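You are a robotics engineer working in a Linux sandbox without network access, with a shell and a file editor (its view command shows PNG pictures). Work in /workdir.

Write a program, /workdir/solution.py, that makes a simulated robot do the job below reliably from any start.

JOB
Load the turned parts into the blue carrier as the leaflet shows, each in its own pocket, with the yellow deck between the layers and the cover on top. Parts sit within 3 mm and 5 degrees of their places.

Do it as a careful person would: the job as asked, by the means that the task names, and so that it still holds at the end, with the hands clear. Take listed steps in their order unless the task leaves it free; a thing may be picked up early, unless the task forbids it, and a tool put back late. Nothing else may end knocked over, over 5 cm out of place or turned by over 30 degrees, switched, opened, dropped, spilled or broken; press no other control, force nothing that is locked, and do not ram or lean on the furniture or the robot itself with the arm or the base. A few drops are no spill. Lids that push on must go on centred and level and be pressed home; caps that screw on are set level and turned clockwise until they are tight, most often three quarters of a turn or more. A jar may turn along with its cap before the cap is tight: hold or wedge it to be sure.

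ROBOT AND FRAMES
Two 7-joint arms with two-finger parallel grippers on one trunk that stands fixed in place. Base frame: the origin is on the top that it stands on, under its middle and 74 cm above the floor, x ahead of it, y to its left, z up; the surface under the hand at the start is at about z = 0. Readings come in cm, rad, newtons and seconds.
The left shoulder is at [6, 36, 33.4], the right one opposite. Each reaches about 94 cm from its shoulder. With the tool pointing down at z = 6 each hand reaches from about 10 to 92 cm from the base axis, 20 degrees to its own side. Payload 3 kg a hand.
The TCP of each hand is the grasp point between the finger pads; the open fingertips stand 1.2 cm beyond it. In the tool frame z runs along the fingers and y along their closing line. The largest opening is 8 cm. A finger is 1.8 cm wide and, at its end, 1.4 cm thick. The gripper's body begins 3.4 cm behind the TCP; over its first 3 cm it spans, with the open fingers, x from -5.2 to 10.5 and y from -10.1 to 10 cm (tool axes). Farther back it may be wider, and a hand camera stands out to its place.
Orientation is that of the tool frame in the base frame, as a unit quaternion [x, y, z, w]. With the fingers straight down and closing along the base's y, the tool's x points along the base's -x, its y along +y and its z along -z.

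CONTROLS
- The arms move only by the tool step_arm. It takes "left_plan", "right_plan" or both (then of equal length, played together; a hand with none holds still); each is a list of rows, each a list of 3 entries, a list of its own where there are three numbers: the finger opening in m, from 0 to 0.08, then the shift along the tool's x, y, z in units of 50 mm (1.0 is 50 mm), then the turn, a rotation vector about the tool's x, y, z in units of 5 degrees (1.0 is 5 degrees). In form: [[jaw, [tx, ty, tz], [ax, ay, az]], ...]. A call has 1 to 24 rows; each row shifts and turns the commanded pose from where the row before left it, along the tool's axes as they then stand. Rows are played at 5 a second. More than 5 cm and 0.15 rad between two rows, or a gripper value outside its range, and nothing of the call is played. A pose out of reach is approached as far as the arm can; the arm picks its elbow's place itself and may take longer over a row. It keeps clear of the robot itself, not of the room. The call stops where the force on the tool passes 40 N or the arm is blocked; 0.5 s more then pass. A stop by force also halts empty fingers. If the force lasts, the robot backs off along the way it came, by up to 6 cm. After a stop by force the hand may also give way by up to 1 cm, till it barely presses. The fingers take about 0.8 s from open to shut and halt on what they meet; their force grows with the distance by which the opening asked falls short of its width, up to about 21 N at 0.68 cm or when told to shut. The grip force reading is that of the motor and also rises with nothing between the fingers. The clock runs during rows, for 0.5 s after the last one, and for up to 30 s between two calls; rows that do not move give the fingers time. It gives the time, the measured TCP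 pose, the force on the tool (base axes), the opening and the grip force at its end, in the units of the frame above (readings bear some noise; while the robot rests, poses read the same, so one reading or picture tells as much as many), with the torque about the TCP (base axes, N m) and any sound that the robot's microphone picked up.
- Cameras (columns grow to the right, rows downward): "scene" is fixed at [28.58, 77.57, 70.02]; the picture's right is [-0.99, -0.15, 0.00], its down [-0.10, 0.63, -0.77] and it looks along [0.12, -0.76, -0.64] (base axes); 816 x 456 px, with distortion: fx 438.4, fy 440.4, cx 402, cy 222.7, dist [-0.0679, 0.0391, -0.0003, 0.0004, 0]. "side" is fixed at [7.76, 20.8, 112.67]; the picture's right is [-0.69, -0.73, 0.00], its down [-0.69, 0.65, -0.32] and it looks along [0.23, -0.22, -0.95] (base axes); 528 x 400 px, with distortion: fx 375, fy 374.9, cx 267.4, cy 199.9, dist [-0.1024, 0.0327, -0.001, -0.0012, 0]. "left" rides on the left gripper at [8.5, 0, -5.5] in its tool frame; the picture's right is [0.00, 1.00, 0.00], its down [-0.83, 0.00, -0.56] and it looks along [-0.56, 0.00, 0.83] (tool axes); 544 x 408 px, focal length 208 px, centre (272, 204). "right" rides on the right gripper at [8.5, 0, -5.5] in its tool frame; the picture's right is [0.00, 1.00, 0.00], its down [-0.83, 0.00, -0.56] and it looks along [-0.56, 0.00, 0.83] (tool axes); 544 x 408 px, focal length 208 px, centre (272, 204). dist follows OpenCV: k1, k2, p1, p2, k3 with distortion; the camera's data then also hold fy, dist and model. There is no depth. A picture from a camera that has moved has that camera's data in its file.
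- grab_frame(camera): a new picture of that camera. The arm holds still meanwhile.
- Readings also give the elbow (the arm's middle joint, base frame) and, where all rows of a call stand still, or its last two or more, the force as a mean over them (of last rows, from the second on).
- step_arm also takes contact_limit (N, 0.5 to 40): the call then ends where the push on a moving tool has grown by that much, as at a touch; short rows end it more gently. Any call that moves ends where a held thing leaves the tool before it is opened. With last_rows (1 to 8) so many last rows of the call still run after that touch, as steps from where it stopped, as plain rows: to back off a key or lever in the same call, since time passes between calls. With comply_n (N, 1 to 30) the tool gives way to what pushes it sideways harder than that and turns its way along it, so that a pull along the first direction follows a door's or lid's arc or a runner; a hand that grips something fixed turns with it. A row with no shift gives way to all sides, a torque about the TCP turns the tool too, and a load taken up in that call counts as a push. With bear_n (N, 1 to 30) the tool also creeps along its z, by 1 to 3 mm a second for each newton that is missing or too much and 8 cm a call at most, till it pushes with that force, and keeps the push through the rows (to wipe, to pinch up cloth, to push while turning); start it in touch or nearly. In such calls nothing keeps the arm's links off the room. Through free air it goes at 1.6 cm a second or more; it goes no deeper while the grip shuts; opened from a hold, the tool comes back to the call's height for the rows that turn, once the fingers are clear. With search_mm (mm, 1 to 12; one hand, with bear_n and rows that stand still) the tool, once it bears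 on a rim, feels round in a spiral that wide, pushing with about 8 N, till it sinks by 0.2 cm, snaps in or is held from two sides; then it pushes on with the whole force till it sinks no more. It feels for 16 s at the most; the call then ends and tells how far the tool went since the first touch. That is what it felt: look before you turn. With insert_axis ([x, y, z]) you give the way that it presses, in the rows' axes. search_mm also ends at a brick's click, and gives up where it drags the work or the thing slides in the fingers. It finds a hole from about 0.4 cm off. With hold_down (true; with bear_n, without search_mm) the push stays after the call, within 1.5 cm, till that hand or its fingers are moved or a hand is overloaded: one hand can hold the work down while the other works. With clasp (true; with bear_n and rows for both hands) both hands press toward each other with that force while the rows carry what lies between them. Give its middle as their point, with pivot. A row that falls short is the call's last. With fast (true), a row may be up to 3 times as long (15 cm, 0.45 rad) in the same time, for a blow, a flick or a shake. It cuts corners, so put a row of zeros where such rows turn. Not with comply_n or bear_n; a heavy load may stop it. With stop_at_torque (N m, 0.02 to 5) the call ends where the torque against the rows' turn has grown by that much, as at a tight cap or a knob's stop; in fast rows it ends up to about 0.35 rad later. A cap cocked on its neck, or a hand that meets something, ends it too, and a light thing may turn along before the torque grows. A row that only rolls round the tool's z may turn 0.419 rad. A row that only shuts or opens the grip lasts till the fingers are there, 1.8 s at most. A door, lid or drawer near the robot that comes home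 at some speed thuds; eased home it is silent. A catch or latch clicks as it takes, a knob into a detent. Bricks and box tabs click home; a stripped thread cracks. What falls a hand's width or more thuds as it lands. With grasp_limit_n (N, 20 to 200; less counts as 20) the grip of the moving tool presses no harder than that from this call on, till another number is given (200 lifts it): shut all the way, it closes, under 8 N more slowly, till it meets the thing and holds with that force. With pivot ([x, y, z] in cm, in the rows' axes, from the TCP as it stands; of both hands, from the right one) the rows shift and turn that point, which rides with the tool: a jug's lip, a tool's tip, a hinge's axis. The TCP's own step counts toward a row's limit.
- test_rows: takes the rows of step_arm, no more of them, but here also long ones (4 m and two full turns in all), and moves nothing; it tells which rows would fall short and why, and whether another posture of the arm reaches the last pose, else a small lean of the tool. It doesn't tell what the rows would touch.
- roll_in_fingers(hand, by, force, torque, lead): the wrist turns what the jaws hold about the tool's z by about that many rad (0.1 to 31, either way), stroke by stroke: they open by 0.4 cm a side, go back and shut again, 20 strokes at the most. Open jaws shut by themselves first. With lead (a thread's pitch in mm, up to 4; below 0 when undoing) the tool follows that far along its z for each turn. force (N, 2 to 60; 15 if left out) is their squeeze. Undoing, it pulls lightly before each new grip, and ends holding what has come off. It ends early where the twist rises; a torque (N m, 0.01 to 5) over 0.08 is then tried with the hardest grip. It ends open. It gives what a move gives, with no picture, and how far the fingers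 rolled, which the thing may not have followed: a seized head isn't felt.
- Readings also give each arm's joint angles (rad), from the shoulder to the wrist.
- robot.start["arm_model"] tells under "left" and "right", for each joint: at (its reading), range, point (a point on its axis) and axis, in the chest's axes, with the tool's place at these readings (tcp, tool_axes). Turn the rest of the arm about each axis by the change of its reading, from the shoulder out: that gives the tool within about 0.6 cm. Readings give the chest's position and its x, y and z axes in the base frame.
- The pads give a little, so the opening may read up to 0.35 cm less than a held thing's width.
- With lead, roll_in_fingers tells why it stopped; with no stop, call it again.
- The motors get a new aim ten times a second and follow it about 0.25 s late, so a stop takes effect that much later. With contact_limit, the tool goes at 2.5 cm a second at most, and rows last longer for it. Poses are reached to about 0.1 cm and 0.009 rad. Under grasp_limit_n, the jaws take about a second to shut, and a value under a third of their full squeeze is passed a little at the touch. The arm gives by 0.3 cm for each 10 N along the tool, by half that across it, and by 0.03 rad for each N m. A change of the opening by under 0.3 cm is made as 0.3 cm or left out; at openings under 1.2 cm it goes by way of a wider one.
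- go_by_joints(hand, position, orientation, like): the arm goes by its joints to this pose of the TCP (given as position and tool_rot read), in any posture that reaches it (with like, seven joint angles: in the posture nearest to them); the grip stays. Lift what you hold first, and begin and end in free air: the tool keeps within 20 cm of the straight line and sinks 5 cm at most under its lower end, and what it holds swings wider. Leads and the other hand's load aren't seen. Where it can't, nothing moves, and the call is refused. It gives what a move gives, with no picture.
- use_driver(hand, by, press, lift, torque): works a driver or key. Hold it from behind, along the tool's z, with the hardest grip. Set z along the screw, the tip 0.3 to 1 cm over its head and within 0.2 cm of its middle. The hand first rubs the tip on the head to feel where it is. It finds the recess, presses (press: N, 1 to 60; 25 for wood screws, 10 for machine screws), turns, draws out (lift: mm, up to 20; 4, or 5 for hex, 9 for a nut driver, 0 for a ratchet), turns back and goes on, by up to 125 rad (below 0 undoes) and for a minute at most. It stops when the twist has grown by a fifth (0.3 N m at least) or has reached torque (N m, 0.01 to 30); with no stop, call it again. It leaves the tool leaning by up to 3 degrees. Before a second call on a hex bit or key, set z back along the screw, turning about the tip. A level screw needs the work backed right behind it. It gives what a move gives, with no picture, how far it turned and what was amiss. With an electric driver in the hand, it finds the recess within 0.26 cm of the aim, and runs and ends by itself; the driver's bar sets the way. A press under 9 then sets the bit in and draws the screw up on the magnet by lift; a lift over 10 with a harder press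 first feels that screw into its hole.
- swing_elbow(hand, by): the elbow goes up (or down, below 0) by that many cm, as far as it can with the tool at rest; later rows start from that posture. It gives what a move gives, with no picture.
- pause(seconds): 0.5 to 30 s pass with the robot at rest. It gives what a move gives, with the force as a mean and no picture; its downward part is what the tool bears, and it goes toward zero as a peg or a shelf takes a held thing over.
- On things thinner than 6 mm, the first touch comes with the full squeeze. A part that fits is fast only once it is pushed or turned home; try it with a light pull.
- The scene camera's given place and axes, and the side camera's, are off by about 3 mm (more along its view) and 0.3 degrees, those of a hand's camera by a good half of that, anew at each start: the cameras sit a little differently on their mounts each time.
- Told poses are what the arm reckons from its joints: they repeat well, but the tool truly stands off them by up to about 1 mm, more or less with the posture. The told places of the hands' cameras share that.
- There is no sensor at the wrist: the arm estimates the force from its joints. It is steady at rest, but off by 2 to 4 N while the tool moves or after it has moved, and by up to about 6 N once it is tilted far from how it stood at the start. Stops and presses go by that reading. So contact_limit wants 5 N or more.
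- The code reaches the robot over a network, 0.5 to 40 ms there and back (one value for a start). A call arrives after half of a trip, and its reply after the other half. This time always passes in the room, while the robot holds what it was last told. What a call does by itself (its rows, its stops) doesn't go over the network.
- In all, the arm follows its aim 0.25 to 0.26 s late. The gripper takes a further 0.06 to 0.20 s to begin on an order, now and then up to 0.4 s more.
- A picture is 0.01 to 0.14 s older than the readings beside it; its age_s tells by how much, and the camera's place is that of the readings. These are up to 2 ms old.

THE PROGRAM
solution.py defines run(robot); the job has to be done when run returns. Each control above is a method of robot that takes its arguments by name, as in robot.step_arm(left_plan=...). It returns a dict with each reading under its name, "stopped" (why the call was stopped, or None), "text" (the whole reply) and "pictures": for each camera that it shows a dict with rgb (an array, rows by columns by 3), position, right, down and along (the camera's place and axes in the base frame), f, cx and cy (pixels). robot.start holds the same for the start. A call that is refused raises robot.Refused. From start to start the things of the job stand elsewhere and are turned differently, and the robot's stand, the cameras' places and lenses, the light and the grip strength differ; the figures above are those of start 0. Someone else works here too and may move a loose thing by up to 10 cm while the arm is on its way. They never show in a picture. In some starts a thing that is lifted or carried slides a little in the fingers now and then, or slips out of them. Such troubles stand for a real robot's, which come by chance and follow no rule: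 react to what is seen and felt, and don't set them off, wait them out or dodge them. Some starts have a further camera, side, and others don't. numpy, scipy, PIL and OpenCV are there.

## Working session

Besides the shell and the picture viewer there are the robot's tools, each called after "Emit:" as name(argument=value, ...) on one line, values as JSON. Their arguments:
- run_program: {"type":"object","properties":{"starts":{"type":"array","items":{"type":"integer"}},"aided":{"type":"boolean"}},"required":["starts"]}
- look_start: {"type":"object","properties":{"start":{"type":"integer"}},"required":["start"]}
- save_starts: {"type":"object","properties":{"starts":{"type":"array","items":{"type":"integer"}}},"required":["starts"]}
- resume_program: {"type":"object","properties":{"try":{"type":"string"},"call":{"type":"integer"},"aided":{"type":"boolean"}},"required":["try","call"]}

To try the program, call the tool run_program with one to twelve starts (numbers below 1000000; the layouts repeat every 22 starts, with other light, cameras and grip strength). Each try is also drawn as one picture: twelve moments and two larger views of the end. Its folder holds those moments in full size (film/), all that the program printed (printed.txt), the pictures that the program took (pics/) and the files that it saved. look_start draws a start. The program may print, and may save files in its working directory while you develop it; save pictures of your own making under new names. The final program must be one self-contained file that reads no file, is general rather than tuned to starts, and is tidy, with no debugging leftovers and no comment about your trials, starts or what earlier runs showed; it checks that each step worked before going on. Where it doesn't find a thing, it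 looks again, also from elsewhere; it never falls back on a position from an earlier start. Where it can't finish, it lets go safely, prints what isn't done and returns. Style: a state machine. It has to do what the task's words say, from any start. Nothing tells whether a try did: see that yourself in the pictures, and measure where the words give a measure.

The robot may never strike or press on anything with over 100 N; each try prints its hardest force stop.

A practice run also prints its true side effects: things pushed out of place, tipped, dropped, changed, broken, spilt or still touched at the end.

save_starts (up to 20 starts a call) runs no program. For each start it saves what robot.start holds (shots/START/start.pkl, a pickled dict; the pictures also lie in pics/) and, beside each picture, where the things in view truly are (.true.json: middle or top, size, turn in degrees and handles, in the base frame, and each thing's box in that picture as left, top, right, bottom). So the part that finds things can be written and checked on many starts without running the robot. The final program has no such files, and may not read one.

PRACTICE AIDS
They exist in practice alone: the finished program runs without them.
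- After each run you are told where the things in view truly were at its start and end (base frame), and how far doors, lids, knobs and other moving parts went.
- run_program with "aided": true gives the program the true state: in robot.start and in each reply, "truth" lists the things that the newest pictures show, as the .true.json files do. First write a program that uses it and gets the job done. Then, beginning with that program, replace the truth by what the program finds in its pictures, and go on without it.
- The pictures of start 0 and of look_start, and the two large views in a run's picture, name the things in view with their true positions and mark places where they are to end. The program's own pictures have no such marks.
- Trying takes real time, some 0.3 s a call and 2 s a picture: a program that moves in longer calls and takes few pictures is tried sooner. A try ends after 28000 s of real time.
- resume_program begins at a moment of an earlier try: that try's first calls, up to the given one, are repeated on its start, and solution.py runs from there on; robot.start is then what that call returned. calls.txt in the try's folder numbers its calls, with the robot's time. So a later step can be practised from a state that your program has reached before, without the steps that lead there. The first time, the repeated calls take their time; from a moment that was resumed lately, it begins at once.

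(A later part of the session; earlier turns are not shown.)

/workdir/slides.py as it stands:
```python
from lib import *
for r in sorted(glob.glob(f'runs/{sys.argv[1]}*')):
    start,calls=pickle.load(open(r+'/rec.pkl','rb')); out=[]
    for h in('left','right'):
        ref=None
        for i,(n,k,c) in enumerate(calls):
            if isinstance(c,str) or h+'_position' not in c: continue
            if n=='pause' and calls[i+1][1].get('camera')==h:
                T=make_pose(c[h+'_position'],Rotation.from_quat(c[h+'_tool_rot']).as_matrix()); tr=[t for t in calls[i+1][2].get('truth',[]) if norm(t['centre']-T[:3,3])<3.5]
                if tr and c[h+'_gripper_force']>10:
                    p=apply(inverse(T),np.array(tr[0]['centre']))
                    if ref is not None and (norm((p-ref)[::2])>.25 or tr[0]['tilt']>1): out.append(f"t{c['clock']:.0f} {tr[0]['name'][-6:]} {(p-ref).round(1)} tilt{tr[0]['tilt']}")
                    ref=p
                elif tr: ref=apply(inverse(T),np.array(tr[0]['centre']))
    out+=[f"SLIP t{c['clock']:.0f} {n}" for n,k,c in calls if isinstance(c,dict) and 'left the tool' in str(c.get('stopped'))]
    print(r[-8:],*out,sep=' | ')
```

Emit:
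run_program(starts=[108,109,110,111,112,113,114,115,116,117,118,119], aided=true)

```text
start 108: the program ran to its end; ended at 788 s after 568 calls; force stops 0; side effects: none; picture: runs/014_start108/film.png
truly, at the start (base frame, cm): yellow middle deck middle [48.8, 3.0, 1.8], turned -94.0 degrees; blue carrier cover middle [48.9, -27.9, 1.5], turned -94.0 degrees; large turned spacer middle [30.8, 10.7, 2.5], turned -171.0 degrees; bored bush middle [21.5, 19.3, 1.8], turned -45.0 degrees; large turned spacer middle [27.4, 37.2, 2.5], turned -57.0 degrees; stepped spigot middle [36.6, 19.2, 1.8], turned 128.0 degrees; large turned spacer middle [7.6, 19.5, 2.5], turned -81.0 degrees; bored bush middle [16.5, -18.6, 1.8], turned -31.0 degrees; large turned spacer middle [10.7, -46.8, 2.5], turned 53.0 degrees; bored bush middle [51.7, 28.4, 1.8], turned 4.0 degrees; large turned spacer middle [14.8, -6.8, 2.5], turned 86.0 degrees; stepped spigot middle [24.4, -47.9, 1.8], turned 124.0 degrees; large turned spacer middle [31.4, -36.4, 2.5], turned -150.0 degrees; bored bush middle [44.3, -47.3, 1.8], turned -176.0 degrees; leaflet middle [70.8, -15.4, 13.3], turned -90.0 degrees; ear defenders middle [66.0, 44.0, 4.1], turned -70.0 degrees
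truly, at the end (base frame, cm): yellow middle deck middle [31.5, -9.9, 8.1], turned -90.0 degrees; blue carrier cover middle [31.6, -9.9, 12.0], turned -90.0 degrees; large turned spacer middle [27.6, -10.1, 3.6], turned -163.0 degrees; bored bush middle [27.6, -2.7, 8.5], turned -112.0 degrees; large turned spacer middle [35.5, -17.2, 3.6], turned -147.0 degrees; stepped spigot middle [27.6, -10.0, 8.5], turned -22.0 degrees; large turned spacer middle [35.5, -2.7, 3.6], turned -43.0 degrees; bored bush middle [35.6, -17.1, 8.5], turned -84.0 degrees; large turned spacer middle [27.5, -2.8, 3.6], turned -142.0 degrees; bored bush middle [27.5, -17.1, 8.5], turned 16.0 degrees; large turned spacer middle [27.5, -17.3, 3.6], turned 56.0 degrees; stepped spigot middle [35.6, -9.9, 8.5], turned 140.0 degrees; large turned spacer middle [35.5, -10.1, 3.6], turned -142.0 degrees; bored bush middle [35.5, -2.7, 8.5], turned -26.0 degrees
The carrier is loaded and covered.
clock 788 real 653 cpu 56 calls 568 pics 117 surveys 0
{'step_arm': 311, 'go_by_joints': 108, 'pause': 72, 'grab_frame': 70} 10:35:35

start 109: the program ran to its end; ended at 865 s after 582 calls; force stops 0; side effects: none; picture: runs/014_start109/film.png
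truly, at the start (base frame, cm): yellow middle deck middle [50.0, 37.7, 1.8], turned -94.0 degrees; blue carrier cover middle [50.3, 1.5, 1.5], turned -98.0 degrees; large turned spacer middle [32.7, 65.9, 2.5], turned -152.0 degrees; bored bush middle [37.1, 43.8, 1.8], turned -89.0 degrees; large turned spacer middle [10.7, 47.8, 2.5], turned -16.0 degrees; stepped spigot middle [29.5, 39.6, 1.8], turned 52.0 degrees; large turned spacer middle [26.7, 56.6, 2.5], turned -93.0 degrees; bored bush middle [28.3, -3.5, 1.8], turned -75.0 degrees; large turned spacer middle [29.6, -16.9, 2.5], turned -15.0 degrees; bored bush middle [33.9, 50.7, 1.8], turned 60.0 degrees; large turned spacer middle [24.6, -30.6, 2.5], turned 32.0 degrees; stepped spigot middle [35.3, -6.1, 1.8], turned -14.0 degrees; large turned spacer middle [39.0, -30.7, 2.5], turned -113.0 degrees; bored bush middle [11.5, 1.2, 1.8], turned -118.0 degrees; leaflet middle [71.0, 15.9, 13.3], turned -90.0 degrees; blue carrier base middle [31.5, 20.0, 6.1], turned -90.0 degrees
truly, at the end (base frame, cm): yellow middle deck middle [31.5, 20.1, 8.1], turned -90.0 degrees; blue carrier cover middle [31.5, 19.9, 12.0], turned -90.0 degrees; large turned spacer middle [35.5, 27.2, 3.6], turned -153.0 degrees; bored bush middle [35.5, 27.3, 8.5], turned -126.0 degrees; large turned spacer middle [27.5, 27.1, 3.6], turned 162.0 degrees; stepped spigot middle [27.6, 20.1, 8.5], turned 8.0 degrees; large turned spacer middle [35.6, 12.8, 3.6], turned -26.0 degrees; bored bush middle [35.5, 13.0, 8.5], turned 75.0 degrees; large turned spacer middle [35.5, 19.9, 3.6], turned -98.0 degrees; bored bush middle [27.6, 12.8, 8.5], turned -113.0 degrees; large turned spacer middle [27.4, 12.8, 3.6], turned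 70.0 degrees; stepped spigot middle [35.6, 20.0, 8.5], turned 121.0 degrees; large turned spacer middle [27.5, 20.0, 3.6], turned 11.0 degrees; bored bush middle [27.5, 27.3, 8.5], turned 152.0 degrees
The carrier is loaded and covered.
clock 865 real 729 cpu 66 calls 582 pics 117 surveys 0
{'step_arm': 367, 'go_by_joints': 128, 'pause': 60, 'grab_frame': 71} 10:37:13

start 110: the program ran to its end; ended at 804 s after 607 calls; force stops 0; side effects: none; picture: runs/014_start110/film.png
truly, at the start (base frame, cm): yellow middle deck middle [49.1, 6.4, 1.8], turned -95.0 degrees; blue carrier cover middle [49.4, -29.1, 1.5], turned -90.0 degrees; large turned spacer middle [42.3, 39.8, 2.5], turned -90.0 degrees; bored bush middle [41.1, 29.3, 1.8], turned -33.0 degrees; large turned spacer middle [13.3, 18.6, 2.5], turned -15.0 degrees; stepped spigot middle [36.9, 11.4, 1.8], turned 93.0 degrees; large turned spacer middle [22.0, 14.7, 2.5], turned -145.0 degrees; bored bush middle [16.0, -47.2, 1.8], turned 37.0 degrees; large turned spacer middle [50.4, -49.7, 2.5], turned -170.0 degrees; bored bush middle [52.4, 29.9, 1.8], turned -154.0 degrees; large turned spacer middle [26.8, -35.4, 2.5], turned 152.0 degrees; stepped spigot middle [8.4, -20.5, 1.8], turned 153.0 degrees; large turned spacer middle [34.4, -57.7, 2.5], turned -87.0 degrees; bored bush middle [29.5, -45.1, 1.8], turned -15.0 degrees; leaflet middle [69.5, -1.5, 13.3], turned -90.0 degrees; ear defenders middle [66.0, 44.0, 4.1], turned -70.0 degrees
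truly, at the end (base frame, cm): yellow middle deck middle [31.5, -10.0, 8.1], turned -90.0 degrees; blue carrier cover middle [49.4, -29.1, 1.5], turned -90.0 degrees; large turned spacer middle [27.4, -10.0, 3.6], turned -158.0 degrees; bored bush middle [27.5, -17.2, 8.5], turned -85.0 degrees; large turned spacer middle [27.5, -2.7, 3.6], turned -82.0 degrees; stepped spigot middle [35.6, -10.1, 8.5], turned 40.0 degrees; large turned spacer middle [35.5, -2.7, 3.6], turned -168.0 degrees; bored bush middle [25.2, -58.6, 2.0], turned 5.0 degrees; large turned spacer middle [35.5, -9.9, 3.6], turned -155.0 degrees; bored bush middle [41.1, -10.3, 2.0], turned 89.0 degrees; large turned spacer middle [27.4, -17.2, 3.6], turned -58.0 degrees; stepped spigot middle [27.6, -9.9, 8.5], turned 97.0 degrees; large turned spacer middle [35.5, -17.2, 3.6], turned -70.0 degrees; bored bush middle [35.5, -17.1, 8.5], turned 7.0 degrees
Not done. Not seen in the carrier: bush, bush, cover
clock 804 real 637 cpu 56 calls 607 pics 134 surveys 4
{'step_arm': 247, 'go_by_joints': 154, 'pause': 68, 'grab_frame': 74} 10:35:17

start 111: the program ran to its end; ended at 897 s after 658 calls; force stops 0; side effects: none; picture: runs/014_start111/film.png
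truly, at the start (base frame, cm): yellow middle deck middle [48.8, 25.1, 1.8], turned -93.0 degrees; blue carrier cover middle [48.5, -4.9, 1.5], turned -90.0 degrees; large turned spacer middle [19.0, 43.5, 2.5], turned -43.0 degrees; bored bush middle [36.4, 46.5, 1.8], turned 77.0 degrees; large turned spacer middle [12.5, 20.8, 2.5], turned -72.0 degrees; stepped spigot middle [27.0, 42.6, 1.8], turned -127.0 degrees; large turned spacer middle [25.5, 30.7, 2.5], turned 41.0 degrees; bored bush middle [7.0, -9.6, 1.8], turned -70.0 degrees; large turned spacer middle [29.1, -24.4, 2.5], turned -136.0 degrees; bored bush middle [44.1, 49.0, 1.8], turned -111.0 degrees; large turned spacer middle [21.0, -11.3, 2.5], turned -72.0 degrees; stepped spigot middle [38.0, -29.6, 1.8], turned -180.0 degrees; large turned spacer middle [46.1, -28.5, 2.5], turned 174.0 degrees; bored bush middle [23.1, -36.8, 1.8], turned 80.0 degrees; leaflet middle [68.8, 8.2, 13.3], turned -92.0 degrees; ear defenders middle [66.0, 64.0, 4.1], turned -70.0 degrees
truly, at the end (base frame, cm): yellow middle deck middle [31.5, 10.0, 8.1], turned -90.0 degrees; blue carrier cover middle [31.5, 9.9, 12.0], turned -90.0 degrees; large turned spacer middle [27.5, 2.8, 3.6], turned -113.0 degrees; bored bush middle [27.5, 2.8, 8.5], turned 98.0 degrees; stepped spigot middle [35.5, 10.0, 8.5], turned -125.0 degrees; large turned spacer middle [35.4, 17.2, 3.6], turned -147.0 degrees; bored bush middle [35.5, 17.2, 8.5], turned -62.0 degrees; large turned spacer middle [35.5, 2.7, 3.6], turned -98.0 degrees; bored bush middle [35.5, 2.7, 8.5], turned -165.0 degrees; large turned spacer middle [35.5, 10.0, 3.6], turned -57.0 degrees; stepped spigot middle [27.4, 10.1, 8.5], turned -3.0 degrees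; bored bush middle [27.5, 17.3, 8.5], turned -160.0 degrees
The carrier is loaded and covered.
clock 897 real 732 cpu 74 calls 658 pics 137 surveys 0
{'step_arm': 305, 'go_by_joints': 146, 'pause': 75, 'grab_frame': 86} 10:36:50

start 112: the program ran to its end; ended at 745 s after 520 calls; force stops 0; side effects: none; picture: runs/014_start112/film.png
truly, at the start (base frame, cm): yellow middle deck middle [50.4, 3.3, 1.8], turned -88.0 degrees; blue carrier cover middle [49.5, -40.6, 1.5], turned -91.0 degrees; large turned spacer middle [13.1, -15.1, 2.5], turned 23.0 degrees; bored bush middle [25.4, 24.3, 1.8], turned -35.0 degrees; large turned spacer middle [37.6, 30.5, 2.5], turned -63.0 degrees; stepped spigot middle [19.4, -1.5, 1.8], turned 11.0 degrees; large turned spacer middle [22.6, 5.4, 2.5], turned 45.0 degrees; bored bush middle [31.4, -70.5, 1.8], turned 145.0 degrees; large turned spacer middle [28.7, -41.1, 2.5], turned -36.0 degrees; bored bush middle [47.0, 24.5, 1.8], turned 159.0 degrees; large turned spacer middle [35.0, -53.9, 2.5], turned 131.0 degrees; stepped spigot middle [15.8, -22.4, 1.8], turned 174.0 degrees; large turned spacer middle [18.4, -60.7, 2.5], turned 165.0 degrees; bored bush middle [14.1, -49.2, 1.8], turned -110.0 degrees; leaflet middle [69.9, -17.0, 13.3], turned -89.0 degrees; ear defenders middle [66.0, 34.0, 4.1], turned -70.0 degrees
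truly, at the end (base frame, cm): yellow middle deck middle [31.4, -19.8, 8.1], turned -89.0 degrees; blue carrier cover middle [31.4, -19.8, 12.0], turned -89.0 degrees; large turned spacer middle [35.3, -19.7, 3.6], turned 25.0 degrees; bored bush middle [27.3, -12.6, 8.5], turned -125.0 degrees; large turned spacer middle [35.5, -27.0, 3.6], turned -25.0 degrees; stepped spigot middle [27.5, -19.8, 8.5], turned -78.0 degrees; large turned spacer middle [27.3, -19.9, 3.6], turned 76.0 degrees; bored bush middle [35.3, -12.4, 8.5], turned -56.0 degrees; large turned spacer middle [27.5, -27.1, 3.6], turned 40.0 degrees; bored bush middle [35.5, -27.0, 8.5], turned 85.0 degrees; large turned spacer middle [35.2, -12.4, 3.6], turned -117.0 degrees; stepped spigot middle [35.5, -19.7, 8.5], turned 115.0 degrees; large turned spacer middle [27.3, -12.7, 3.6], turned -43.0 degrees; bored bush middle [27.6, -27.1, 8.5], turned 57.0 degrees
The carrier is loaded and covered.
clock 745 real 614 cpu 61 calls 520 pics 104 surveys 0
{'step_arm': 259, 'go_by_joints': 126, 'pause': 61, 'grab_frame': 68} 10:35:22

start 113: the program ran to its end; ended at 731 s after 505 calls; force stops 0; side effects: none; picture: runs/014_start113/film.png
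truly, at the start (base frame, cm): yellow middle deck middle [50.8, 0.1, 1.8], turned -90.0 degrees; blue carrier cover middle [48.7, -35.0, 1.5], turned -89.0 degrees; large turned spacer middle [7.8, -6.7, 2.5], turned 85.0 degrees; bored bush middle [9.0, 4.5, 1.8], turned -90.0 degrees; large turned spacer middle [45.0, 20.4, 2.5], turned -79.0 degrees; stepped spigot middle [24.4, 10.9, 1.8], turned 65.0 degrees; large turned spacer middle [43.6, 29.6, 2.5], turned 18.0 degrees; bored bush middle [34.2, -40.2, 1.8], turned -96.0 degrees; large turned spacer middle [26.5, -46.1, 2.5], turned 89.0 degrees; bored bush middle [33.9, 8.6, 1.8], turned -117.0 degrees; large turned spacer middle [17.8, -47.1, 2.5], turned 132.0 degrees; stepped spigot middle [25.7, -52.6, 1.8], turned 132.0 degrees; large turned spacer middle [39.9, -66.6, 2.5], turned 98.0 degrees; bored bush middle [25.4, -61.4, 1.8], turned 3.0 degrees; leaflet middle [69.9, -23.0, 13.3], turned -90.0 degrees; blue carrier base middle [31.5, -20.0, 6.1], turned -90.0 degrees
truly, at the end (base frame, cm): yellow middle deck middle [31.4, -19.8, 8.1], turned -90.0 degrees; blue carrier cover middle [31.4, -19.9, 12.0], turned -90.0 degrees; bored bush middle [27.3, -27.1, 8.5], turned -23.0 degrees; large turned spacer middle [35.4, -19.9, 3.6], turned -79.0 degrees; stepped spigot middle [27.3, -19.8, 8.5], turned 35.0 degrees; large turned spacer middle [27.3, -19.8, 3.6], turned -79.0 degrees; bored bush middle [27.4, -12.5, 8.5], turned -82.0 degrees; large turned spacer middle [35.4, -12.7, 3.6], turned 44.0 degrees; bored bush middle [35.3, -27.1, 8.5], turned -50.0 degrees; large turned spacer middle [27.3, -27.1, 3.6], turned -54.0 degrees; stepped spigot middle [35.4, -19.9, 8.5], turned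 177.0 degrees; large turned spacer middle [35.3, -27.1, 3.6], turned -89.0 degrees; bored bush middle [35.5, -12.7, 8.5], turned -177.0 degrees; brass pusher star middle [30.3, 100.0, 0.7], turned -90.0 degrees; tee handle hex key middle [41.5, 107.5, 6.7], turned -90.0 degrees
The carrier is loaded and covered.
clock 731 real 587 cpu 64 calls 505 pics 105 surveys 0
{'step_arm': 242, 'go_by_joints': 120, 'pause': 59, 'grab_frame': 64} 10:35:21

start 114: the program ran to its end; ended at 712 s after 518 calls; force stops 0; side effects: none; picture: runs/014_start114/film.png
truly, at the start (base frame, cm): yellow middle deck middle [50.5, 6.3, 1.8], turned -91.0 degrees; blue carrier cover middle [50.3, -25.5, 1.5], turned -92.0 degrees; large turned spacer middle [26.9, 11.2, 2.5], turned 144.0 degrees; bored bush middle [13.3, -2.3, 1.8], turned -81.0 degrees; large turned spacer middle [26.3, 24.6, 2.5], turned 10.0 degrees; stepped spigot middle [36.8, 37.0, 1.8], turned 29.0 degrees; large turned spacer middle [16.3, 23.0, 2.5], turned 153.0 degrees; bored bush middle [32.1, -35.0, 1.8], turned -134.0 degrees; large turned spacer middle [42.8, -45.7, 2.5], turned -165.0 degrees; bored bush middle [38.4, 24.3, 1.8], turned -54.0 degrees; large turned spacer middle [14.7, -22.2, 2.5], turned 1.0 degrees; stepped spigot middle [34.0, -47.5, 1.8], turned 59.0 degrees; large turned spacer middle [25.4, -45.1, 2.5], turned 82.0 degrees; bored bush middle [24.0, -31.3, 1.8], turned 57.0 degrees; ear defenders middle [66.0, 44.0, 4.1], turned -70.0 degrees; leaflet middle [70.9, -4.4, 13.3], turned -89.0 degrees
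truly, at the end (base frame, cm): yellow middle deck middle [31.5, -10.0, 8.1], turned -90.0 degrees; blue carrier cover middle [31.6, -10.0, 12.0], turned -90.0 degrees; large turned spacer middle [27.6, -10.0, 3.6], turned 107.0 degrees; bored bush middle [27.5, -2.8, 8.5], turned -149.0 degrees; large turned spacer middle [35.6, -2.7, 3.6], turned 116.0 degrees; stepped spigot middle [27.6, -10.0, 8.5], turned -158.0 degrees; large turned spacer middle [35.4, -17.3, 3.6], turned -94.0 degrees; bored bush middle [35.5, -17.2, 8.5], turned -97.0 degrees; large turned spacer middle [35.5, -10.0, 3.6], turned -105.0 degrees; bored bush middle [35.5, -2.8, 8.5], turned -83.0 degrees; large turned spacer middle [27.6, -17.2, 3.6], turned 61.0 degrees; stepped spigot middle [35.5, -10.0, 8.5], turned -9.0 degrees; large turned spacer middle [27.6, -2.8, 3.6], turned -151.0 degrees; bored bush middle [27.5, -17.2, 8.5], turned 169.0 degrees
The carrier is loaded and covered.
clock 712 real 620 cpu 77 calls 518 pics 109 surveys 0
{'step_arm': 244, 'go_by_joints': 121, 'pause': 59, 'grab_frame': 63} 10:35:01

start 115: the program ran to its end; ended at 740 s after 514 calls; force stops 0; side effects: none; picture: runs/014_start115/film.png
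truly, at the start (base frame, cm): yellow middle deck middle [49.1, 13.9, 1.8], turned -96.0 degrees; blue carrier cover middle [49.3, -27.0, 1.5], turned -94.0 degrees; large turned spacer middle [10.9, -1.6, 2.5], turned -114.0 degrees; bored bush middle [22.8, 23.0, 1.8], turned 14.0 degrees; large turned spacer middle [29.2, 39.2, 2.5], turned 33.0 degrees; stepped spigot middle [35.7, 13.8, 1.8], turned 69.0 degrees; large turned spacer middle [13.8, 21.0, 2.5], turned -50.0 degrees; bored bush middle [32.1, -41.1, 1.8], turned 92.0 degrees; large turned spacer middle [31.8, -31.1, 2.5], turned 153.0 degrees; bored bush middle [32.2, 23.0, 1.8], turned 47.0 degrees; large turned spacer middle [12.8, -16.6, 2.5], turned -24.0 degrees; stepped spigot middle [21.0, -26.9, 1.8], turned -4.0 degrees; large turned spacer middle [35.2, -57.7, 2.5], turned -117.0 degrees; bored bush middle [17.3, -49.3, 1.8], turned -83.0 degrees; leaflet middle [69.7, -15.8, 13.3], turned -88.0 degrees; ear defenders middle [66.0, 44.0, 4.1], turned -70.0 degrees
truly, at the end (base frame, cm): yellow middle deck middle [31.5, -10.0, 8.1], turned -90.0 degrees; blue carrier cover middle [49.3, -27.0, 1.5], turned -94.0 degrees; large turned spacer middle [35.6, -2.9, 3.6], turned -159.0 degrees; bored bush middle [27.6, -2.8, 8.5], turned -54.0 degrees; large turned spacer middle [27.6, -17.3, 3.6], turned 77.0 degrees; stepped spigot middle [35.5, -10.0, 8.5], turned 17.0 degrees; large turned spacer middle [27.6, -2.9, 3.6], turned -95.0 degrees; bored bush middle [35.6, -17.2, 8.5], turned -171.0 degrees; large turned spacer middle [35.4, -17.3, 3.6], turned -84.0 degrees; bored bush middle [35.6, -2.8, 8.5], turned 10.0 degrees; large turned spacer middle [27.6, -10.1, 3.6], turned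 -16.0 degrees; stepped spigot middle [21.0, -26.9, 1.8], turned -4.0 degrees; bored bush middle [27.5, -17.1, 8.5], turned 119.0 degrees
Not done. Not seen in the carrier: spigot, cover
clock 740 real 642 cpu 99 calls 514 pics 114 surveys 4
{'step_arm': 221, 'go_by_joints': 129, 'pause': 60, 'grab_frame': 73} 10:35:50

start 116: the program ran to its end; ended at 780 s after 570 calls; force stops 1, the hardest at 40 N; side effects: none; picture: runs/014_start116/film.png
truly, at the start (base frame, cm): yellow middle deck middle [50.2, 30.5, 1.8], turned -85.0 degrees; blue carrier cover middle [49.5, -6.1, 1.5], turned -86.0 degrees; large turned spacer middle [20.5, 29.5, 2.5], turned -114.0 degrees; bored bush middle [31.1, 32.8, 1.8], turned -10.0 degrees; large turned spacer middle [12.2, 54.1, 2.5], turned 55.0 degrees; stepped spigot middle [39.9, 51.6, 1.8], turned -35.0 degrees; large turned spacer middle [28.9, 45.1, 2.5], turned 10.0 degrees; bored bush middle [15.8, 5.3, 1.8], turned 83.0 degrees; large turned spacer middle [26.7, -14.0, 2.5], turned 86.0 degrees; bored bush middle [47.7, 51.5, 1.8], turned -59.0 degrees; large turned spacer middle [34.2, -26.6, 2.5], turned -141.0 degrees; stepped spigot middle [17.6, -27.8, 1.8], turned -49.0 degrees; large turned spacer middle [9.0, -6.1, 2.5], turned 133.0 degrees; bored bush middle [28.7, -35.2, 1.8], turned 162.0 degrees; leaflet middle [70.8, 8.3, 13.3], turned -88.0 degrees; blue carrier base middle [31.5, 10.0, 6.1], turned -90.0 degrees
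truly, at the end (base frame, cm): yellow middle deck middle [31.6, 10.0, 8.1], turned -90.0 degrees; blue carrier cover middle [31.5, 10.0, 12.0], turned -90.0 degrees; large turned spacer middle [27.5, 17.1, 3.6], turned 96.0 degrees; bored bush middle [35.6, 17.2, 8.5], turned -55.0 degrees; large turned spacer middle [27.4, 10.0, 3.6], turned -178.0 degrees; stepped spigot middle [35.6, 10.0, 8.5], turned -35.0 degrees; large turned spacer middle [27.5, 2.8, 3.6], turned 175.0 degrees; bored bush middle [35.6, 2.7, 8.5], turned 15.0 degrees; large turned spacer middle [35.6, 10.0, 3.6], turned 123.0 degrees; bored bush middle [27.6, 2.9, 8.5], turned 179.0 degrees; large turned spacer middle [35.5, 2.7, 3.6], turned 107.0 degrees; stepped spigot middle [27.6, 10.1, 8.5], turned 11.0 degrees; large turned spacer middle [35.4, 17.2, 3.6], turned 118.0 degrees; bored bush middle [27.6, 17.2, 8.5], turned -2.0 degrees
The carrier is loaded and covered.
clock 780 real 649 cpu 69 calls 570 pics 121 surveys 0
{'step_arm': 280, 'go_by_joints': 115, 'pause': 65, 'grab_frame': 73} 10:36:30

start 117: the program ran to its end; ended at 671 s after 475 calls; force stops 0; side effects: none; picture: runs/014_start117/film.png
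truly, at the start (base frame, cm): yellow middle deck middle [50.3, 31.8, 1.8], turned -89.0 degrees; blue carrier cover middle [48.6, -7.7, 1.5], turned -88.0 degrees; large turned spacer middle [41.7, 54.0, 2.5], turned 172.0 degrees; bored bush middle [15.1, 20.7, 1.8], turned 90.0 degrees; large turned spacer middle [30.7, 33.1, 2.5], turned 31.0 degrees; stepped spigot middle [29.1, 49.0, 1.8], turned -3.0 degrees; large turned spacer middle [21.9, 53.3, 2.5], turned 47.0 degrees; bored bush middle [17.7, 12.9, 1.8], turned -33.0 degrees; large turned spacer middle [17.0, -0.2, 2.5], turned 44.0 degrees; bored bush middle [31.0, 42.0, 1.8], turned -104.0 degrees; large turned spacer middle [21.2, -32.7, 2.5], turned 41.0 degrees; stepped spigot middle [27.1, -16.6, 1.8], turned 69.0 degrees; large turned spacer middle [35.2, -22.4, 2.5], turned -16.0 degrees; bored bush middle [53.3, -26.8, 1.8], turned -160.0 degrees; leaflet middle [69.9, 13.2, 13.3], turned -88.0 degrees; ear defenders middle [66.0, 64.0, 4.1], turned -70.0 degrees
truly, at the end (base frame, cm): yellow middle deck middle [31.5, 10.0, 8.1], turned -90.0 degrees; blue carrier cover middle [31.6, 10.0, 12.0], turned -90.0 degrees; large turned spacer middle [35.5, 9.9, 3.6], turned 60.0 degrees; bored bush middle [35.4, 2.7, 8.5], turned 75.0 degrees; large turned spacer middle [27.5, 17.2, 3.6], turned -87.0 degrees; stepped spigot middle [27.5, 10.0, 8.5], turned -71.0 degrees; large turned spacer middle [35.5, 17.2, 3.6], turned -73.0 degrees; bored bush middle [27.4, 2.9, 8.5], turned -41.0 degrees; large turned spacer middle [35.5, 2.7, 3.6], turned 6.0 degrees; bored bush middle [35.6, 17.2, 8.5], turned -118.0 degrees; large turned spacer middle [27.6, 2.8, 3.6], turned 93.0 degrees;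 stepped spigot middle [35.5, 9.9, 8.5], turned 122.0 degrees; large turned spacer middle [27.4, 9.9, 3.6], turned -91.0 degrees; bored bush middle [27.6, 17.3, 8.5], turned -10.0 degrees
The carrier is loaded and covered.
clock 671 real 553 cpu 42 calls 475 pics 98 surveys 0
{'step_arm': 267, 'go_by_joints': 91, 'pause': 62, 'grab_frame': 63} 10:34:49

start 118: the program ran to its end; ended at 806 s after 561 calls; force stops 0; side effects: none; picture: runs/014_start118/film.png
truly, at the start (base frame, cm): yellow middle deck middle [43.5, 0.4, 1.8], turned -90.0 degrees; blue carrier cover middle [43.3, -32.3, 1.5], turned -94.0 degrees; large turned spacer middle [10.8, 4.0, 2.5], turned -88.0 degrees; bored bush middle [2.5, 17.7, 1.8], turned 83.0 degrees; large turned spacer middle [31.3, 29.0, 2.5], turned 70.0 degrees; stepped spigot middle [17.9, 9.9, 1.8], turned -125.0 degrees; large turned spacer middle [3.1, 10.5, 2.5], turned 81.0 degrees; bored bush middle [21.8, -32.9, 1.8], turned -87.0 degrees; large turned spacer middle [17.1, -47.5, 2.5], turned 156.0 degrees; bored bush middle [40.9, 27.3, 1.8], turned 104.0 degrees; large turned spacer middle [24.2, -58.4, 2.5], turned -32.0 degrees; stepped spigot middle [27.7, -47.8, 1.8], turned 62.0 degrees; large turned spacer middle [9.3, -57.9, 2.5], turned 3.0 degrees; bored bush middle [42.9, -53.7, 1.8], turned 53.0 degrees; leaflet middle [63.8, -19.2, 13.3], turned -89.0 degrees; ear defenders middle [61.0, 39.0, 4.1], turned -70.0 degrees
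truly, at the end (base frame, cm): yellow middle deck middle [26.6, -14.9, 8.1], turned -90.0 degrees; blue carrier cover middle [26.6, -14.9, 12.0], turned -90.0 degrees; large turned spacer middle [30.5, -7.8, 3.6], turned -163.0 degrees; bored bush middle [22.5, -22.2, 8.5], turned 30.0 degrees; large turned spacer middle [30.5, -15.1, 3.6], turned -5.0 degrees; stepped spigot middle [30.6, -15.0, 8.5], turned 92.0 degrees; bored bush middle [22.6, -7.7, 8.5], turned 70.0 degrees; large turned spacer middle [22.5, -22.1, 3.6], turned -54.0 degrees; bored bush middle [30.6, -22.2, 8.5], turned 141.0 degrees; large turned spacer middle [22.6, -15.0, 3.6], turned 49.0 degrees; stepped spigot middle [22.6, -14.9, 8.5], turned 76.0 degrees; large turned spacer middle [22.4, -7.7, 3.6], turned -94.0 degrees; bored bush middle [30.6, -7.7, 8.5], turned 172.0 degrees
The carrier is loaded and covered.
clock 806 real 648 cpu 76 calls 561 pics 114 surveys 0
{'step_arm': 270, 'go_by_joints': 134, 'pause': 58, 'grab_frame': 68} 10:36:28

start 119: the program ran to its end; ended at 810 s after 586 calls; force stops 0; side effects: none; picture: runs/014_start119/film.png
truly, at the start (base frame, cm): yellow middle deck middle [49.9, -6.5, 1.8], turned -89.0 degrees; blue carrier cover middle [50.6, -40.7, 1.5], turned -91.0 degrees; large turned spacer middle [27.8, 0.7, 2.5], turned 36.0 degrees; bored bush middle [44.1, 21.5, 1.8], turned 103.0 degrees; large turned spacer middle [13.2, 19.9, 2.5], turned 107.0 degrees; stepped spigot middle [23.4, 21.0, 1.8], turned 86.0 degrees; large turned spacer middle [10.3, -0.1, 2.5], turned 105.0 degrees; bored bush middle [28.3, -49.4, 1.8], turned 85.0 degrees; large turned spacer middle [14.2, -19.0, 2.5], turned 65.0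 degrees; bored bush middle [35.0, 0.9, 1.8], turned 95.0 degrees; large turned spacer middle [22.7, -41.0, 2.5], turned -141.0 degrees; stepped spigot middle [29.9, -42.7, 1.8], turned 165.0 degrees; large turned spacer middle [36.6, -53.1, 2.5], turned 22.0 degrees; bored bush middle [33.1, -71.0, 1.8], turned 6.0 degrees; leaflet middle [70.9, -12.3, 13.3], turned -89.0 degrees; blue carrier base middle [31.5, -20.0, 6.1], turned -90.0 degrees
truly, at the end (base frame, cm): yellow middle deck middle [31.6, -20.0, 8.1], turned -90.0 degrees; blue carrier cover middle [31.5, -20.0, 12.0], turned -90.0 degrees; large turned spacer middle [35.5, -20.0, 3.6], turned 29.0 degrees; bored bush middle [35.6, -27.3, 8.5], turned 13.0 degrees; large turned spacer middle [35.4, -12.8, 3.6], turned 146.0 degrees; stepped spigot middle [35.6, -20.0, 8.5], turned -41.0 degrees; large turned spacer middle [27.5, -12.9, 3.6], turned -83.0 degrees; bored bush middle [27.6, -27.2, 8.5], turned 118.0 degrees; large turned spacer middle [27.4, -20.1, 3.6], turned 12.0 degrees; bored bush middle [27.6, -12.9, 8.5], turned 88.0 degrees; large turned spacer middle [27.5, -27.1, 3.6], turned -14.0 degrees; stepped spigot middle [27.6, -20.0, 8.5], turned -134.0 degrees; large turned spacer middle [35.5, -27.3, 3.6], turned 79.0 degrees; bored bush middle [35.6, -12.9, 8.5], turned 134.0 degrees
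The carrier is loaded and covered.
clock 810 real 671 cpu 80 calls 586 pics 121 surveys 0
{'step_arm': 243, 'go_by_joints': 152, 'pause': 64, 'grab_frame': 77} 10:36:23
```

```bash
cd /workdir && python an.py 014 5 2 | cut -c1-330; python slides.py 014 | cut -c1-200 | head -40
```

```text
== 014_start108 inserts 14 searches 3 setdowns 5 bad 2 things ['14', '15']
  CHOOSE t=281 call 198 pic 39 -> SURVEY | 
  GRASP t=319 call 230 pic 48 -> APPROACH | feel right [10.62 -46.78 4.19] True miss [0.04 -0.04 0.01] [-0.12 -0.07 0.01] w 6.6 F [0.4, -2.1, 2.6] | fit#49 spacer 48 28 0.58 BAD d [-0.02 0.04 -0.01] [0. -0. 0.] te [-0.1 0.06 -0.01] tilt 0
  GRASP t=669 call 474 pic 97 -> APPROACH | feel right [24.36 -47.9 3.89] True miss [0.03 -0.05 -0.] [-0.15 -0.04 0.27] w 3.74 F [2.5, 0.2, 2.4] | fit#98 spigot 33 21 0.64 BAD d [-0.12 0.07 -0.01] [0. 0. 0.] te [-0.16 0.07 -0.01] tilt 0
== 014_start109 inserts 16 searches 7 setdowns 3 bad 32 things ['15']
  GRASP t=123 call 90 pic 19 -> LOST | stop step_arm [] stopped in row 5 (right hand): the held thing left the tool; the commanded pose is now the measured one | width 0.92 in_hand [-0.01 0. 3.88]
  LOST t=132 call 97 pic 20 -> SEARCH | 
  SEARCH t=133 call 98 pic 20 -> CHOOSE | 15 cover(50.4,1.5) deck(50.0,37.5) carrier(31.6,20.0) spacer*(35.6,27.2) spigot(35.2,-6.0) spacer*(35.6,20.0) spacer(24.5,-30
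  GRASP t=296 call 213 pic 42 -> LOST | stop step_arm [] stopped in row 4 (left hand): the held thing left the tool; the commanded pose is now the measured one | width 1.24 in_hand [-3.43 0. 2.41]
  LOST t=304 call 220 pic 43 -> SEARCH | 
== 014_start110 inserts 11 searches 2 setdowns 3 bad 18 things ['15', '14', '13', '13', '13', '13', '13']
  GRASP t=258 call 182 pic 37 -> APPROACH | feel right [39.07 -56.45 3.88] True miss [-0.02 -0.02 -0.02] [0.02 -0.01 0.15] w 6.58 F [0.3, 1.3, 1.6] | fit#38 spacer 48 0 0.00 BAD d [-0.06 0. -0.01] [-0. 0. 0.] te [-0.09 0.05 -0.02] tilt 0
  CARRY t=399 call 293 pic 61 -> LOST | stop go_by_joints [] stopped (left hand): the held thing left the tool; the commanded pose is now the measured one | swing left [27.41 -17.27 19.] False miss [9.11 6.86 0.1] [0.43 -0.26 27.93] w 0.0 F [0.5, 0.8, -0.4]
  LOST t=401 call 294 pic 61 -> SEARCH | 
  SEARCH t=402 call 295 pic 61 -> SURVEY | 14 cover(49.4,-29.1) deck*(31.5,-9.8) carrier(31.5,-9.8) spacer*(27.5,-9.8) spacer*(27.5,-2.6) spacer*(35.5,-9.8) spacer*(35.
  GRASP t=492 call 365 pic 78 -> APPROACH | feel right [29.51 -45.11 2.94] True miss [-0.07 0.02 -0.03] [0.04 -0.18 0.36] w 5.81 F [0.1, 2.1, 0.6] | fit#79 bush 48 0 0.00 BAD d [-0.12 0.02 -0.] [-0. -0. 0.] te [-0.11 0.01 0.] tilt 0
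== 014_start111 inserts 14 searches 2 setdowns 6 bad 7 things ['15', '15']
  GRASP t=159 call 115 pic 24 -> APPROACH | feel right [12.59 20.64 3.94] True miss [0. -0. 0.03] [0.02 -0.08 0.01] w 6.6 F [-0.5, -0.1, 0.3] | fit#25 spacer 48 34 0.71 d [0.17 -0.48 -0.02] [-0. -0. -0.] te [0.26 -0.64 -0.02] tilt 0
  SET_DOWN t=221 call 158 pic 32 -> SET_DOWN | feel left [29.99 60.5 5.63] False miss [-0.12 -0.03 0.59] [-0.15 0.19 -0.07] w 4.65 F [0.4, 0.4, -3.9]
  SET_DOWN t=230 call 161 pic 32 -> SET_DOWN | feel left [22.5 66.5 5.63] False miss [0. -0.03 0.58] [0. 0.13 -0.06] w 4.65 F [2.5, -1.1, -1.9]
  SET_DOWN t=243 call 164 pic 32 -> LOST | stop go_by_joints [] stopped (left hand): the held thing left the tool; the commanded pose is now the measured one | swing left [30. 60.5 19.] False miss [-0.23 0.25 0.15] [0.55 0.06 0.09] w 0.0 F [1.8, -0.7, -1.0]
  LOST t=245 call 165 pic 32 -> SEARCH | 
== 014_start112 inserts 14 searches 2 setdowns 3 bad 0 things ['15']
  CARRY t=179 call 122 pic 25 -> LOST | stop go_by_joints [] stopped (right hand): the held thing left the tool; the commanded pose is now the measured one | swing right [35.33 -12.47 19.] False miss [1.01 -39.27 0.11] [-0.07 -0.15 -128.07] w 0.0 F [-2.3, -0.5, 1.0]
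  LOST t=181 call 123 pic 25 -> SEARCH | 
  SEARCH t=182 call 124 pic 25 -> CHOOSE | 15 cover(49.4,-40.7) deck(50.4,3.3) carrier(31.3,-19.8) spigot(15.9,-22.4) spacer*(35.3,-19.8) spacer*(27.3,-19.9) spigot(19.
== 014_start113 inserts 14 searches 5 setdowns 1 bad 17 things ['15']
  GRASP t=210 call 143 pic 29 -> APPROACH | feel left [7.77 -6.75 3.94] True miss [0.03 -0.02 0.02] [-0.07 -0.08 0.35] w 6.6 F [-0.3, 0.5, 1.6] | fit#30 spacer 48 19 0.40 BAD d [0.16 -0.13 -0.] [-0. 0. -0.] te [0.13 -0.18 -0.] tilt 0
  GRASP t=315 call 201 pic 39 -> APPROACH | feel left [16.62 -2.52 3.88] True miss [-0.05 0.05 0.06] [0.03 -0.03 0.11] w 6.58 F [1.3, -1.2, 0.5] | fit#40 spacer 42 0 0.00 BAD d [-0.7 0.86 0.] [-0. -0. 0.] te [2.92 5.44 -0.01] tilt 0
  APPROACH t=322 call 206 pic 40 -> SEARCH | fit#41 spacer 48 0 0.00 BAD d [0. 0. 0.] [0. 0. 0.] te [3.62 4.58 -0.01] tilt 0 | fit#41 spacer 48 0 0.00 BAD d [0. 0. 0.] [0. 0. 0.] te [3.62 4.58 -0.01] tilt 0
  SEARCH t=324 call 210 pic 41 -> CHOOSE | 15 cover(48.7,-35.1) deck(50.8,0.0) carrier(31.5,-20.0) spacer*(35.5,-12.8) spacer*(35.4,-27.2) spigot(25.6,-52.6) spacer*(27
  GRASP t=546 call 368 pic 76 -> APPROACH | feel right [25.63 -52.5 3.74] True miss [0.04 -0.01 0.02] [-0.04 0.19 0.09] w 3.75 F [-0.2, 0.5, 0.0] | fit#77 spigot 58 0 0.00 BAD d [0.06 0.05 -0.] [-0. 0. -0.] te [-0.02 0.15 0.] tilt 0
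== 014_start114 inserts 14 searches 1 setdowns 2 bad 0 things ['14', '14']
  CARRY t=128 call 95 pic 20 -> LOST | stop go_by_joints [] stopped (right hand): the held thing left the tool; the commanded pose is now the measured one | swing right [35.56 -2.7 19.] False miss [-2.27 15.16 1.] [0.48 -0.45 24.2] w 0.0 F [2.2, -1.1, -1.0]
  LOST t=130 call 96 pic 20 -> SEARCH | 
  SEARCH t=131 call 97 pic 20 -> SURVEY | 14 cover(50.4,-25.6) deck(50.5,6.3) carrier(31.5,-10.0) spacer(14.8,-22.1) spacer(16.3,23.0) spacer*(27.5,-10.0) spacer(25.5,
== 014_start115 inserts 11 searches 2 setdowns 1 bad 14 things ['15', '15', '15', '15', '15', '15']
  ALIGN t=150 call 102 pic 21 -> LOST | stop step_arm ['contact_limit'] stopped in row 6 (right hand): the held thing left the tool; the commanded pose is now the me | feel right [35.51 -17.2 7.38] False miss [0.03 0.04 1.29] [-0.04 0.01 0.51] w 0.17 F [0.7, 0.2, 0.9]
  LOST t=155 call 103 pic 21 -> SEARCH | 
  SEARCH t=156 call 104 pic 21 -> CHOOSE | 15 cover(49.3,-26.8) deck(49.3,13.8) carrier(31.5,-10.0) spacer*(27.5,-10.0) spacer*(35.5,-10.0) spacer(13.9,20.9) spacer(10.
  GRASP t=223 call 147 pic 30 -> APPROACH | feel left [11.03 -1.55 3.94] True miss [-0.01 0.04 -0.04] [0.29 0.3 -0.23] w 6.55 F [3.0, 2.3, -1.2] | fit#31 spacer 48 20 0.42 BAD d [0.48 -0.13 -0.02] [-0. -0. -0.] te [0.62 -0.08 -0.02] tilt 0
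  GRASP t=273 call 183 pic 37 -> APPROACH | feel right [13.74 21.11 3.94] True miss [0.01 0.02 0.03] [-0.02 0.26 -0.05] w 6.58 F [1.1, -0.1, -1.6] | fit#38 spacer 48 30 0.62 BAD d [0.01 -0.04 -0.] [0. -0. -0.] te [-0.05 0.06 -0.] tilt 0
== 014_start116 inserts 14 searches 5 setdowns 3 bad 10 things ['14', '15']
  GRASP t=162 call 114 pic 24 -> APPROACH | feel left [8.81 -6.15 3.95] True miss [-0.01 0.08 -0.01] [0.1 0.01 -0.15] w 6.55 F [-1.3, 1.9, -0.5] | fit#25 spacer 48 15 0.31 BAD d [0.46 -0.11 0.] [0. -0. 0.] te [0.27 -0.16 0.01] tilt 0
  GRASP t=270 call 192 pic 39 -> SEARCH | stop step_arm ['contact_limit'] stopped in row 3 (left hand): the force on the tool passed its limit at 40 N (the readings ar | feel left [20.53 29.38 4.11] False miss [-0.04 -0.15 1.74] [-1.1 -1.2 -0.13] w 6.57 F [-0.6, 2.9, 0.5]
  SEARCH t=275 call 195 pic 39 -> CHOOSE | 15 cover(49.6,-6.2) deck(50.2,30.3) carrier(31.5,10.1) spacer*(27.5,10.1) spacer*(27.5,2.9) spacer*(35.5,10.1) spigot(40.0,51
  GRASP t=291 call 209 pic 43 -> APPROACH | feel left [20.46 29.47 4.18] True miss [0.05 0.03 0.] [0.3 0.18 -0.2] w 6.57 F [0.0, 0.9, 0.4] | fit#44 spacer 48 29 0.60 BAD d [-0.11 -0.09 -0.01] [0. 0. 0.] te [-0.14 -0.12 -0.02] tilt 0
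  GRASP t=421 call 305 pic 64 -> APPROACH | feel left [47.74 51.59 2.8] True miss [-0.05 -0.02 0.03] [0. 0. 0.07] w 5.79 F [-1.9, 2.7, -1.0] | fit#65 bush 48 0 0.00 BAD d [0. 0. 0.] [0. 0. 0.] te [-3.66 -4.21 -0.] tilt 0
== 014_start117 inserts 14 searches 5 setdowns 2 bad 7 things ['15']
  GRASP t=243 call 165 pic 34 -> APPROACH | feel right [21.16 -32.66 4.12] True miss [-0.03 -0.01 0.02] [0.09 0.12 -0.09] w 6.59 F [0.2, -2.5, -1.9] | fit#35 spacer 42 22 0.52 BAD d [0.02 -0.07 -0.02] [0. 0. -0.] te [-0.02 -0.03 -0.02] tilt 0
== 014_start118 inserts 14 searches 2 setdowns 4 bad 9 things ['15']
  GRASP t=52 call 38 pic 9 -> APPROACH | feel left [10.77 4.18 3.8] True miss [-0.03 -0. 0.07] [-0.07 -0.25 0.35] w 6.6 F [0.9, -0.6, 2.7] | fit#10 spacer 48 0 0.00 BAD d [-0.31 -0.08 0.01] [-0. -0. -0.] te [-0.64 8.5 0.] tilt 0
  APPROACH t=58 call 43 pic 10 -> SEARCH | fit#11 spacer 48 0 0.00 BAD d [-0.06 -0.05 0.] [0. -0. -0.] te [-0.38 8.53 -0.01] tilt 0 | fit#11 spacer 48 0 0.00 BAD d [-0.07 0.09 -0.] [-0. -0. 0.] te [-0.4 8.67 -0.01] tilt 0
  SEARCH t=61 call 47 pic 11 -> CHOOSE | 15 cover(43.2,-32.1) deck(43.5,0.5) carrier(26.4,-14.9) spacer(17.1,-47.3) spacer(9.3,-57.7) spigot(27.5,-47.7) spacer(24.2,-
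  GRASP t=192 call 137 pic 30 -> APPROACH | feel right [3.28 10.55 3.94] True miss [-0.01 0.01 0.03] [0.09 -0.03 -0.09] w 6.6 F [0.1, 0.1, 2.4] | fit#31 spacer 48 30 0.62 BAD d [0.34 0.4 -0.02] [0. -0. -0.] te [0.52 0.45 -0.03] tilt 0
  GRASP t=306 call 215 pic 45 -> APPROACH | feel right [17.13 -47.32 4.11] True miss [-0.01 -0.03 -0.07] [-0.22 0.03 0.08] w 6.57 F [2.0, 0.3, 2.7] | fit#46 spacer 44 28 0.64 BAD d [-0.05 -0.09 -0.02] [0. 0. -0.] te [-0.03 0.09 -0.03] tilt 0
== 014_start119 inserts 14 searches 2 setdowns 2 bad 6 things ['15', '15']
  CARRY t=102 call 73 pic 15 -> LOST | stop go_by_joints [] stopped (right hand): the held thing left the tool; the commanded pose is now the measured one | swing right [35.58 -27.24 19.] False miss [3.25 -13.97 0.23] [0.47 0.1 50.42] w 0.0 F [-1.3, -0.5, 0.6]
  LOST t=104 call 74 pic 15 -> SEARCH | 
  SEARCH t=105 call 75 pic 15 -> CHOOSE | 15 cover(50.7,-40.7) deck(49.9,-6.5) carrier(31.7,-20.0) spacer(13.0,19.9) spacer(14.2,-19.0) spacer(10.2,-0.2) spacer(22.8,-
  GRASP t=200 call 140 pic 29 -> LOST | stop step_arm [] stopped in row 4 (left hand): the held thing left the tool; the commanded pose is now the measured one | width 0.22 in_hand [0.98 0. 3.74]
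  LOST t=209 call 147 pic 30 -> SEARCH | 
start108
start109 | t734 spigot [-0.3  0.   0.7] tilt1 | t760 spigot [ 0.2 -0.1 -0.3] tilt1 | t785 spigot [ 0.1 -0.  -0.2] tilt3 | t790 spigot [-0.1  0.   0. ] tilt3 | t831  cover [-0.  -0.   0.4] tilt1 | SLIP
start110 | SLIP t401 go_by_joints | SLIP t639 step_arm
start111 | t286 spacer [0.  0.2 0. ] tilt180 | t292 spacer [-0. -0.  0.] tilt180 | SLIP t245 go_by_joints | SLIP t315 step_arm | SLIP t373 go_by_joints | SLIP t612 step_arm
start112 | SLIP t181 go_by_joints
start113
start114 | SLIP t130 go_by_joints
start115 | t150 spacer [-0.7  0.   1.9] tilt0 | SLIP t155 step_arm
start116
start117
start118
start119 | SLIP t104 go_by_joints | SLIP t209 step_arm | SLIP t452 step_arm
```

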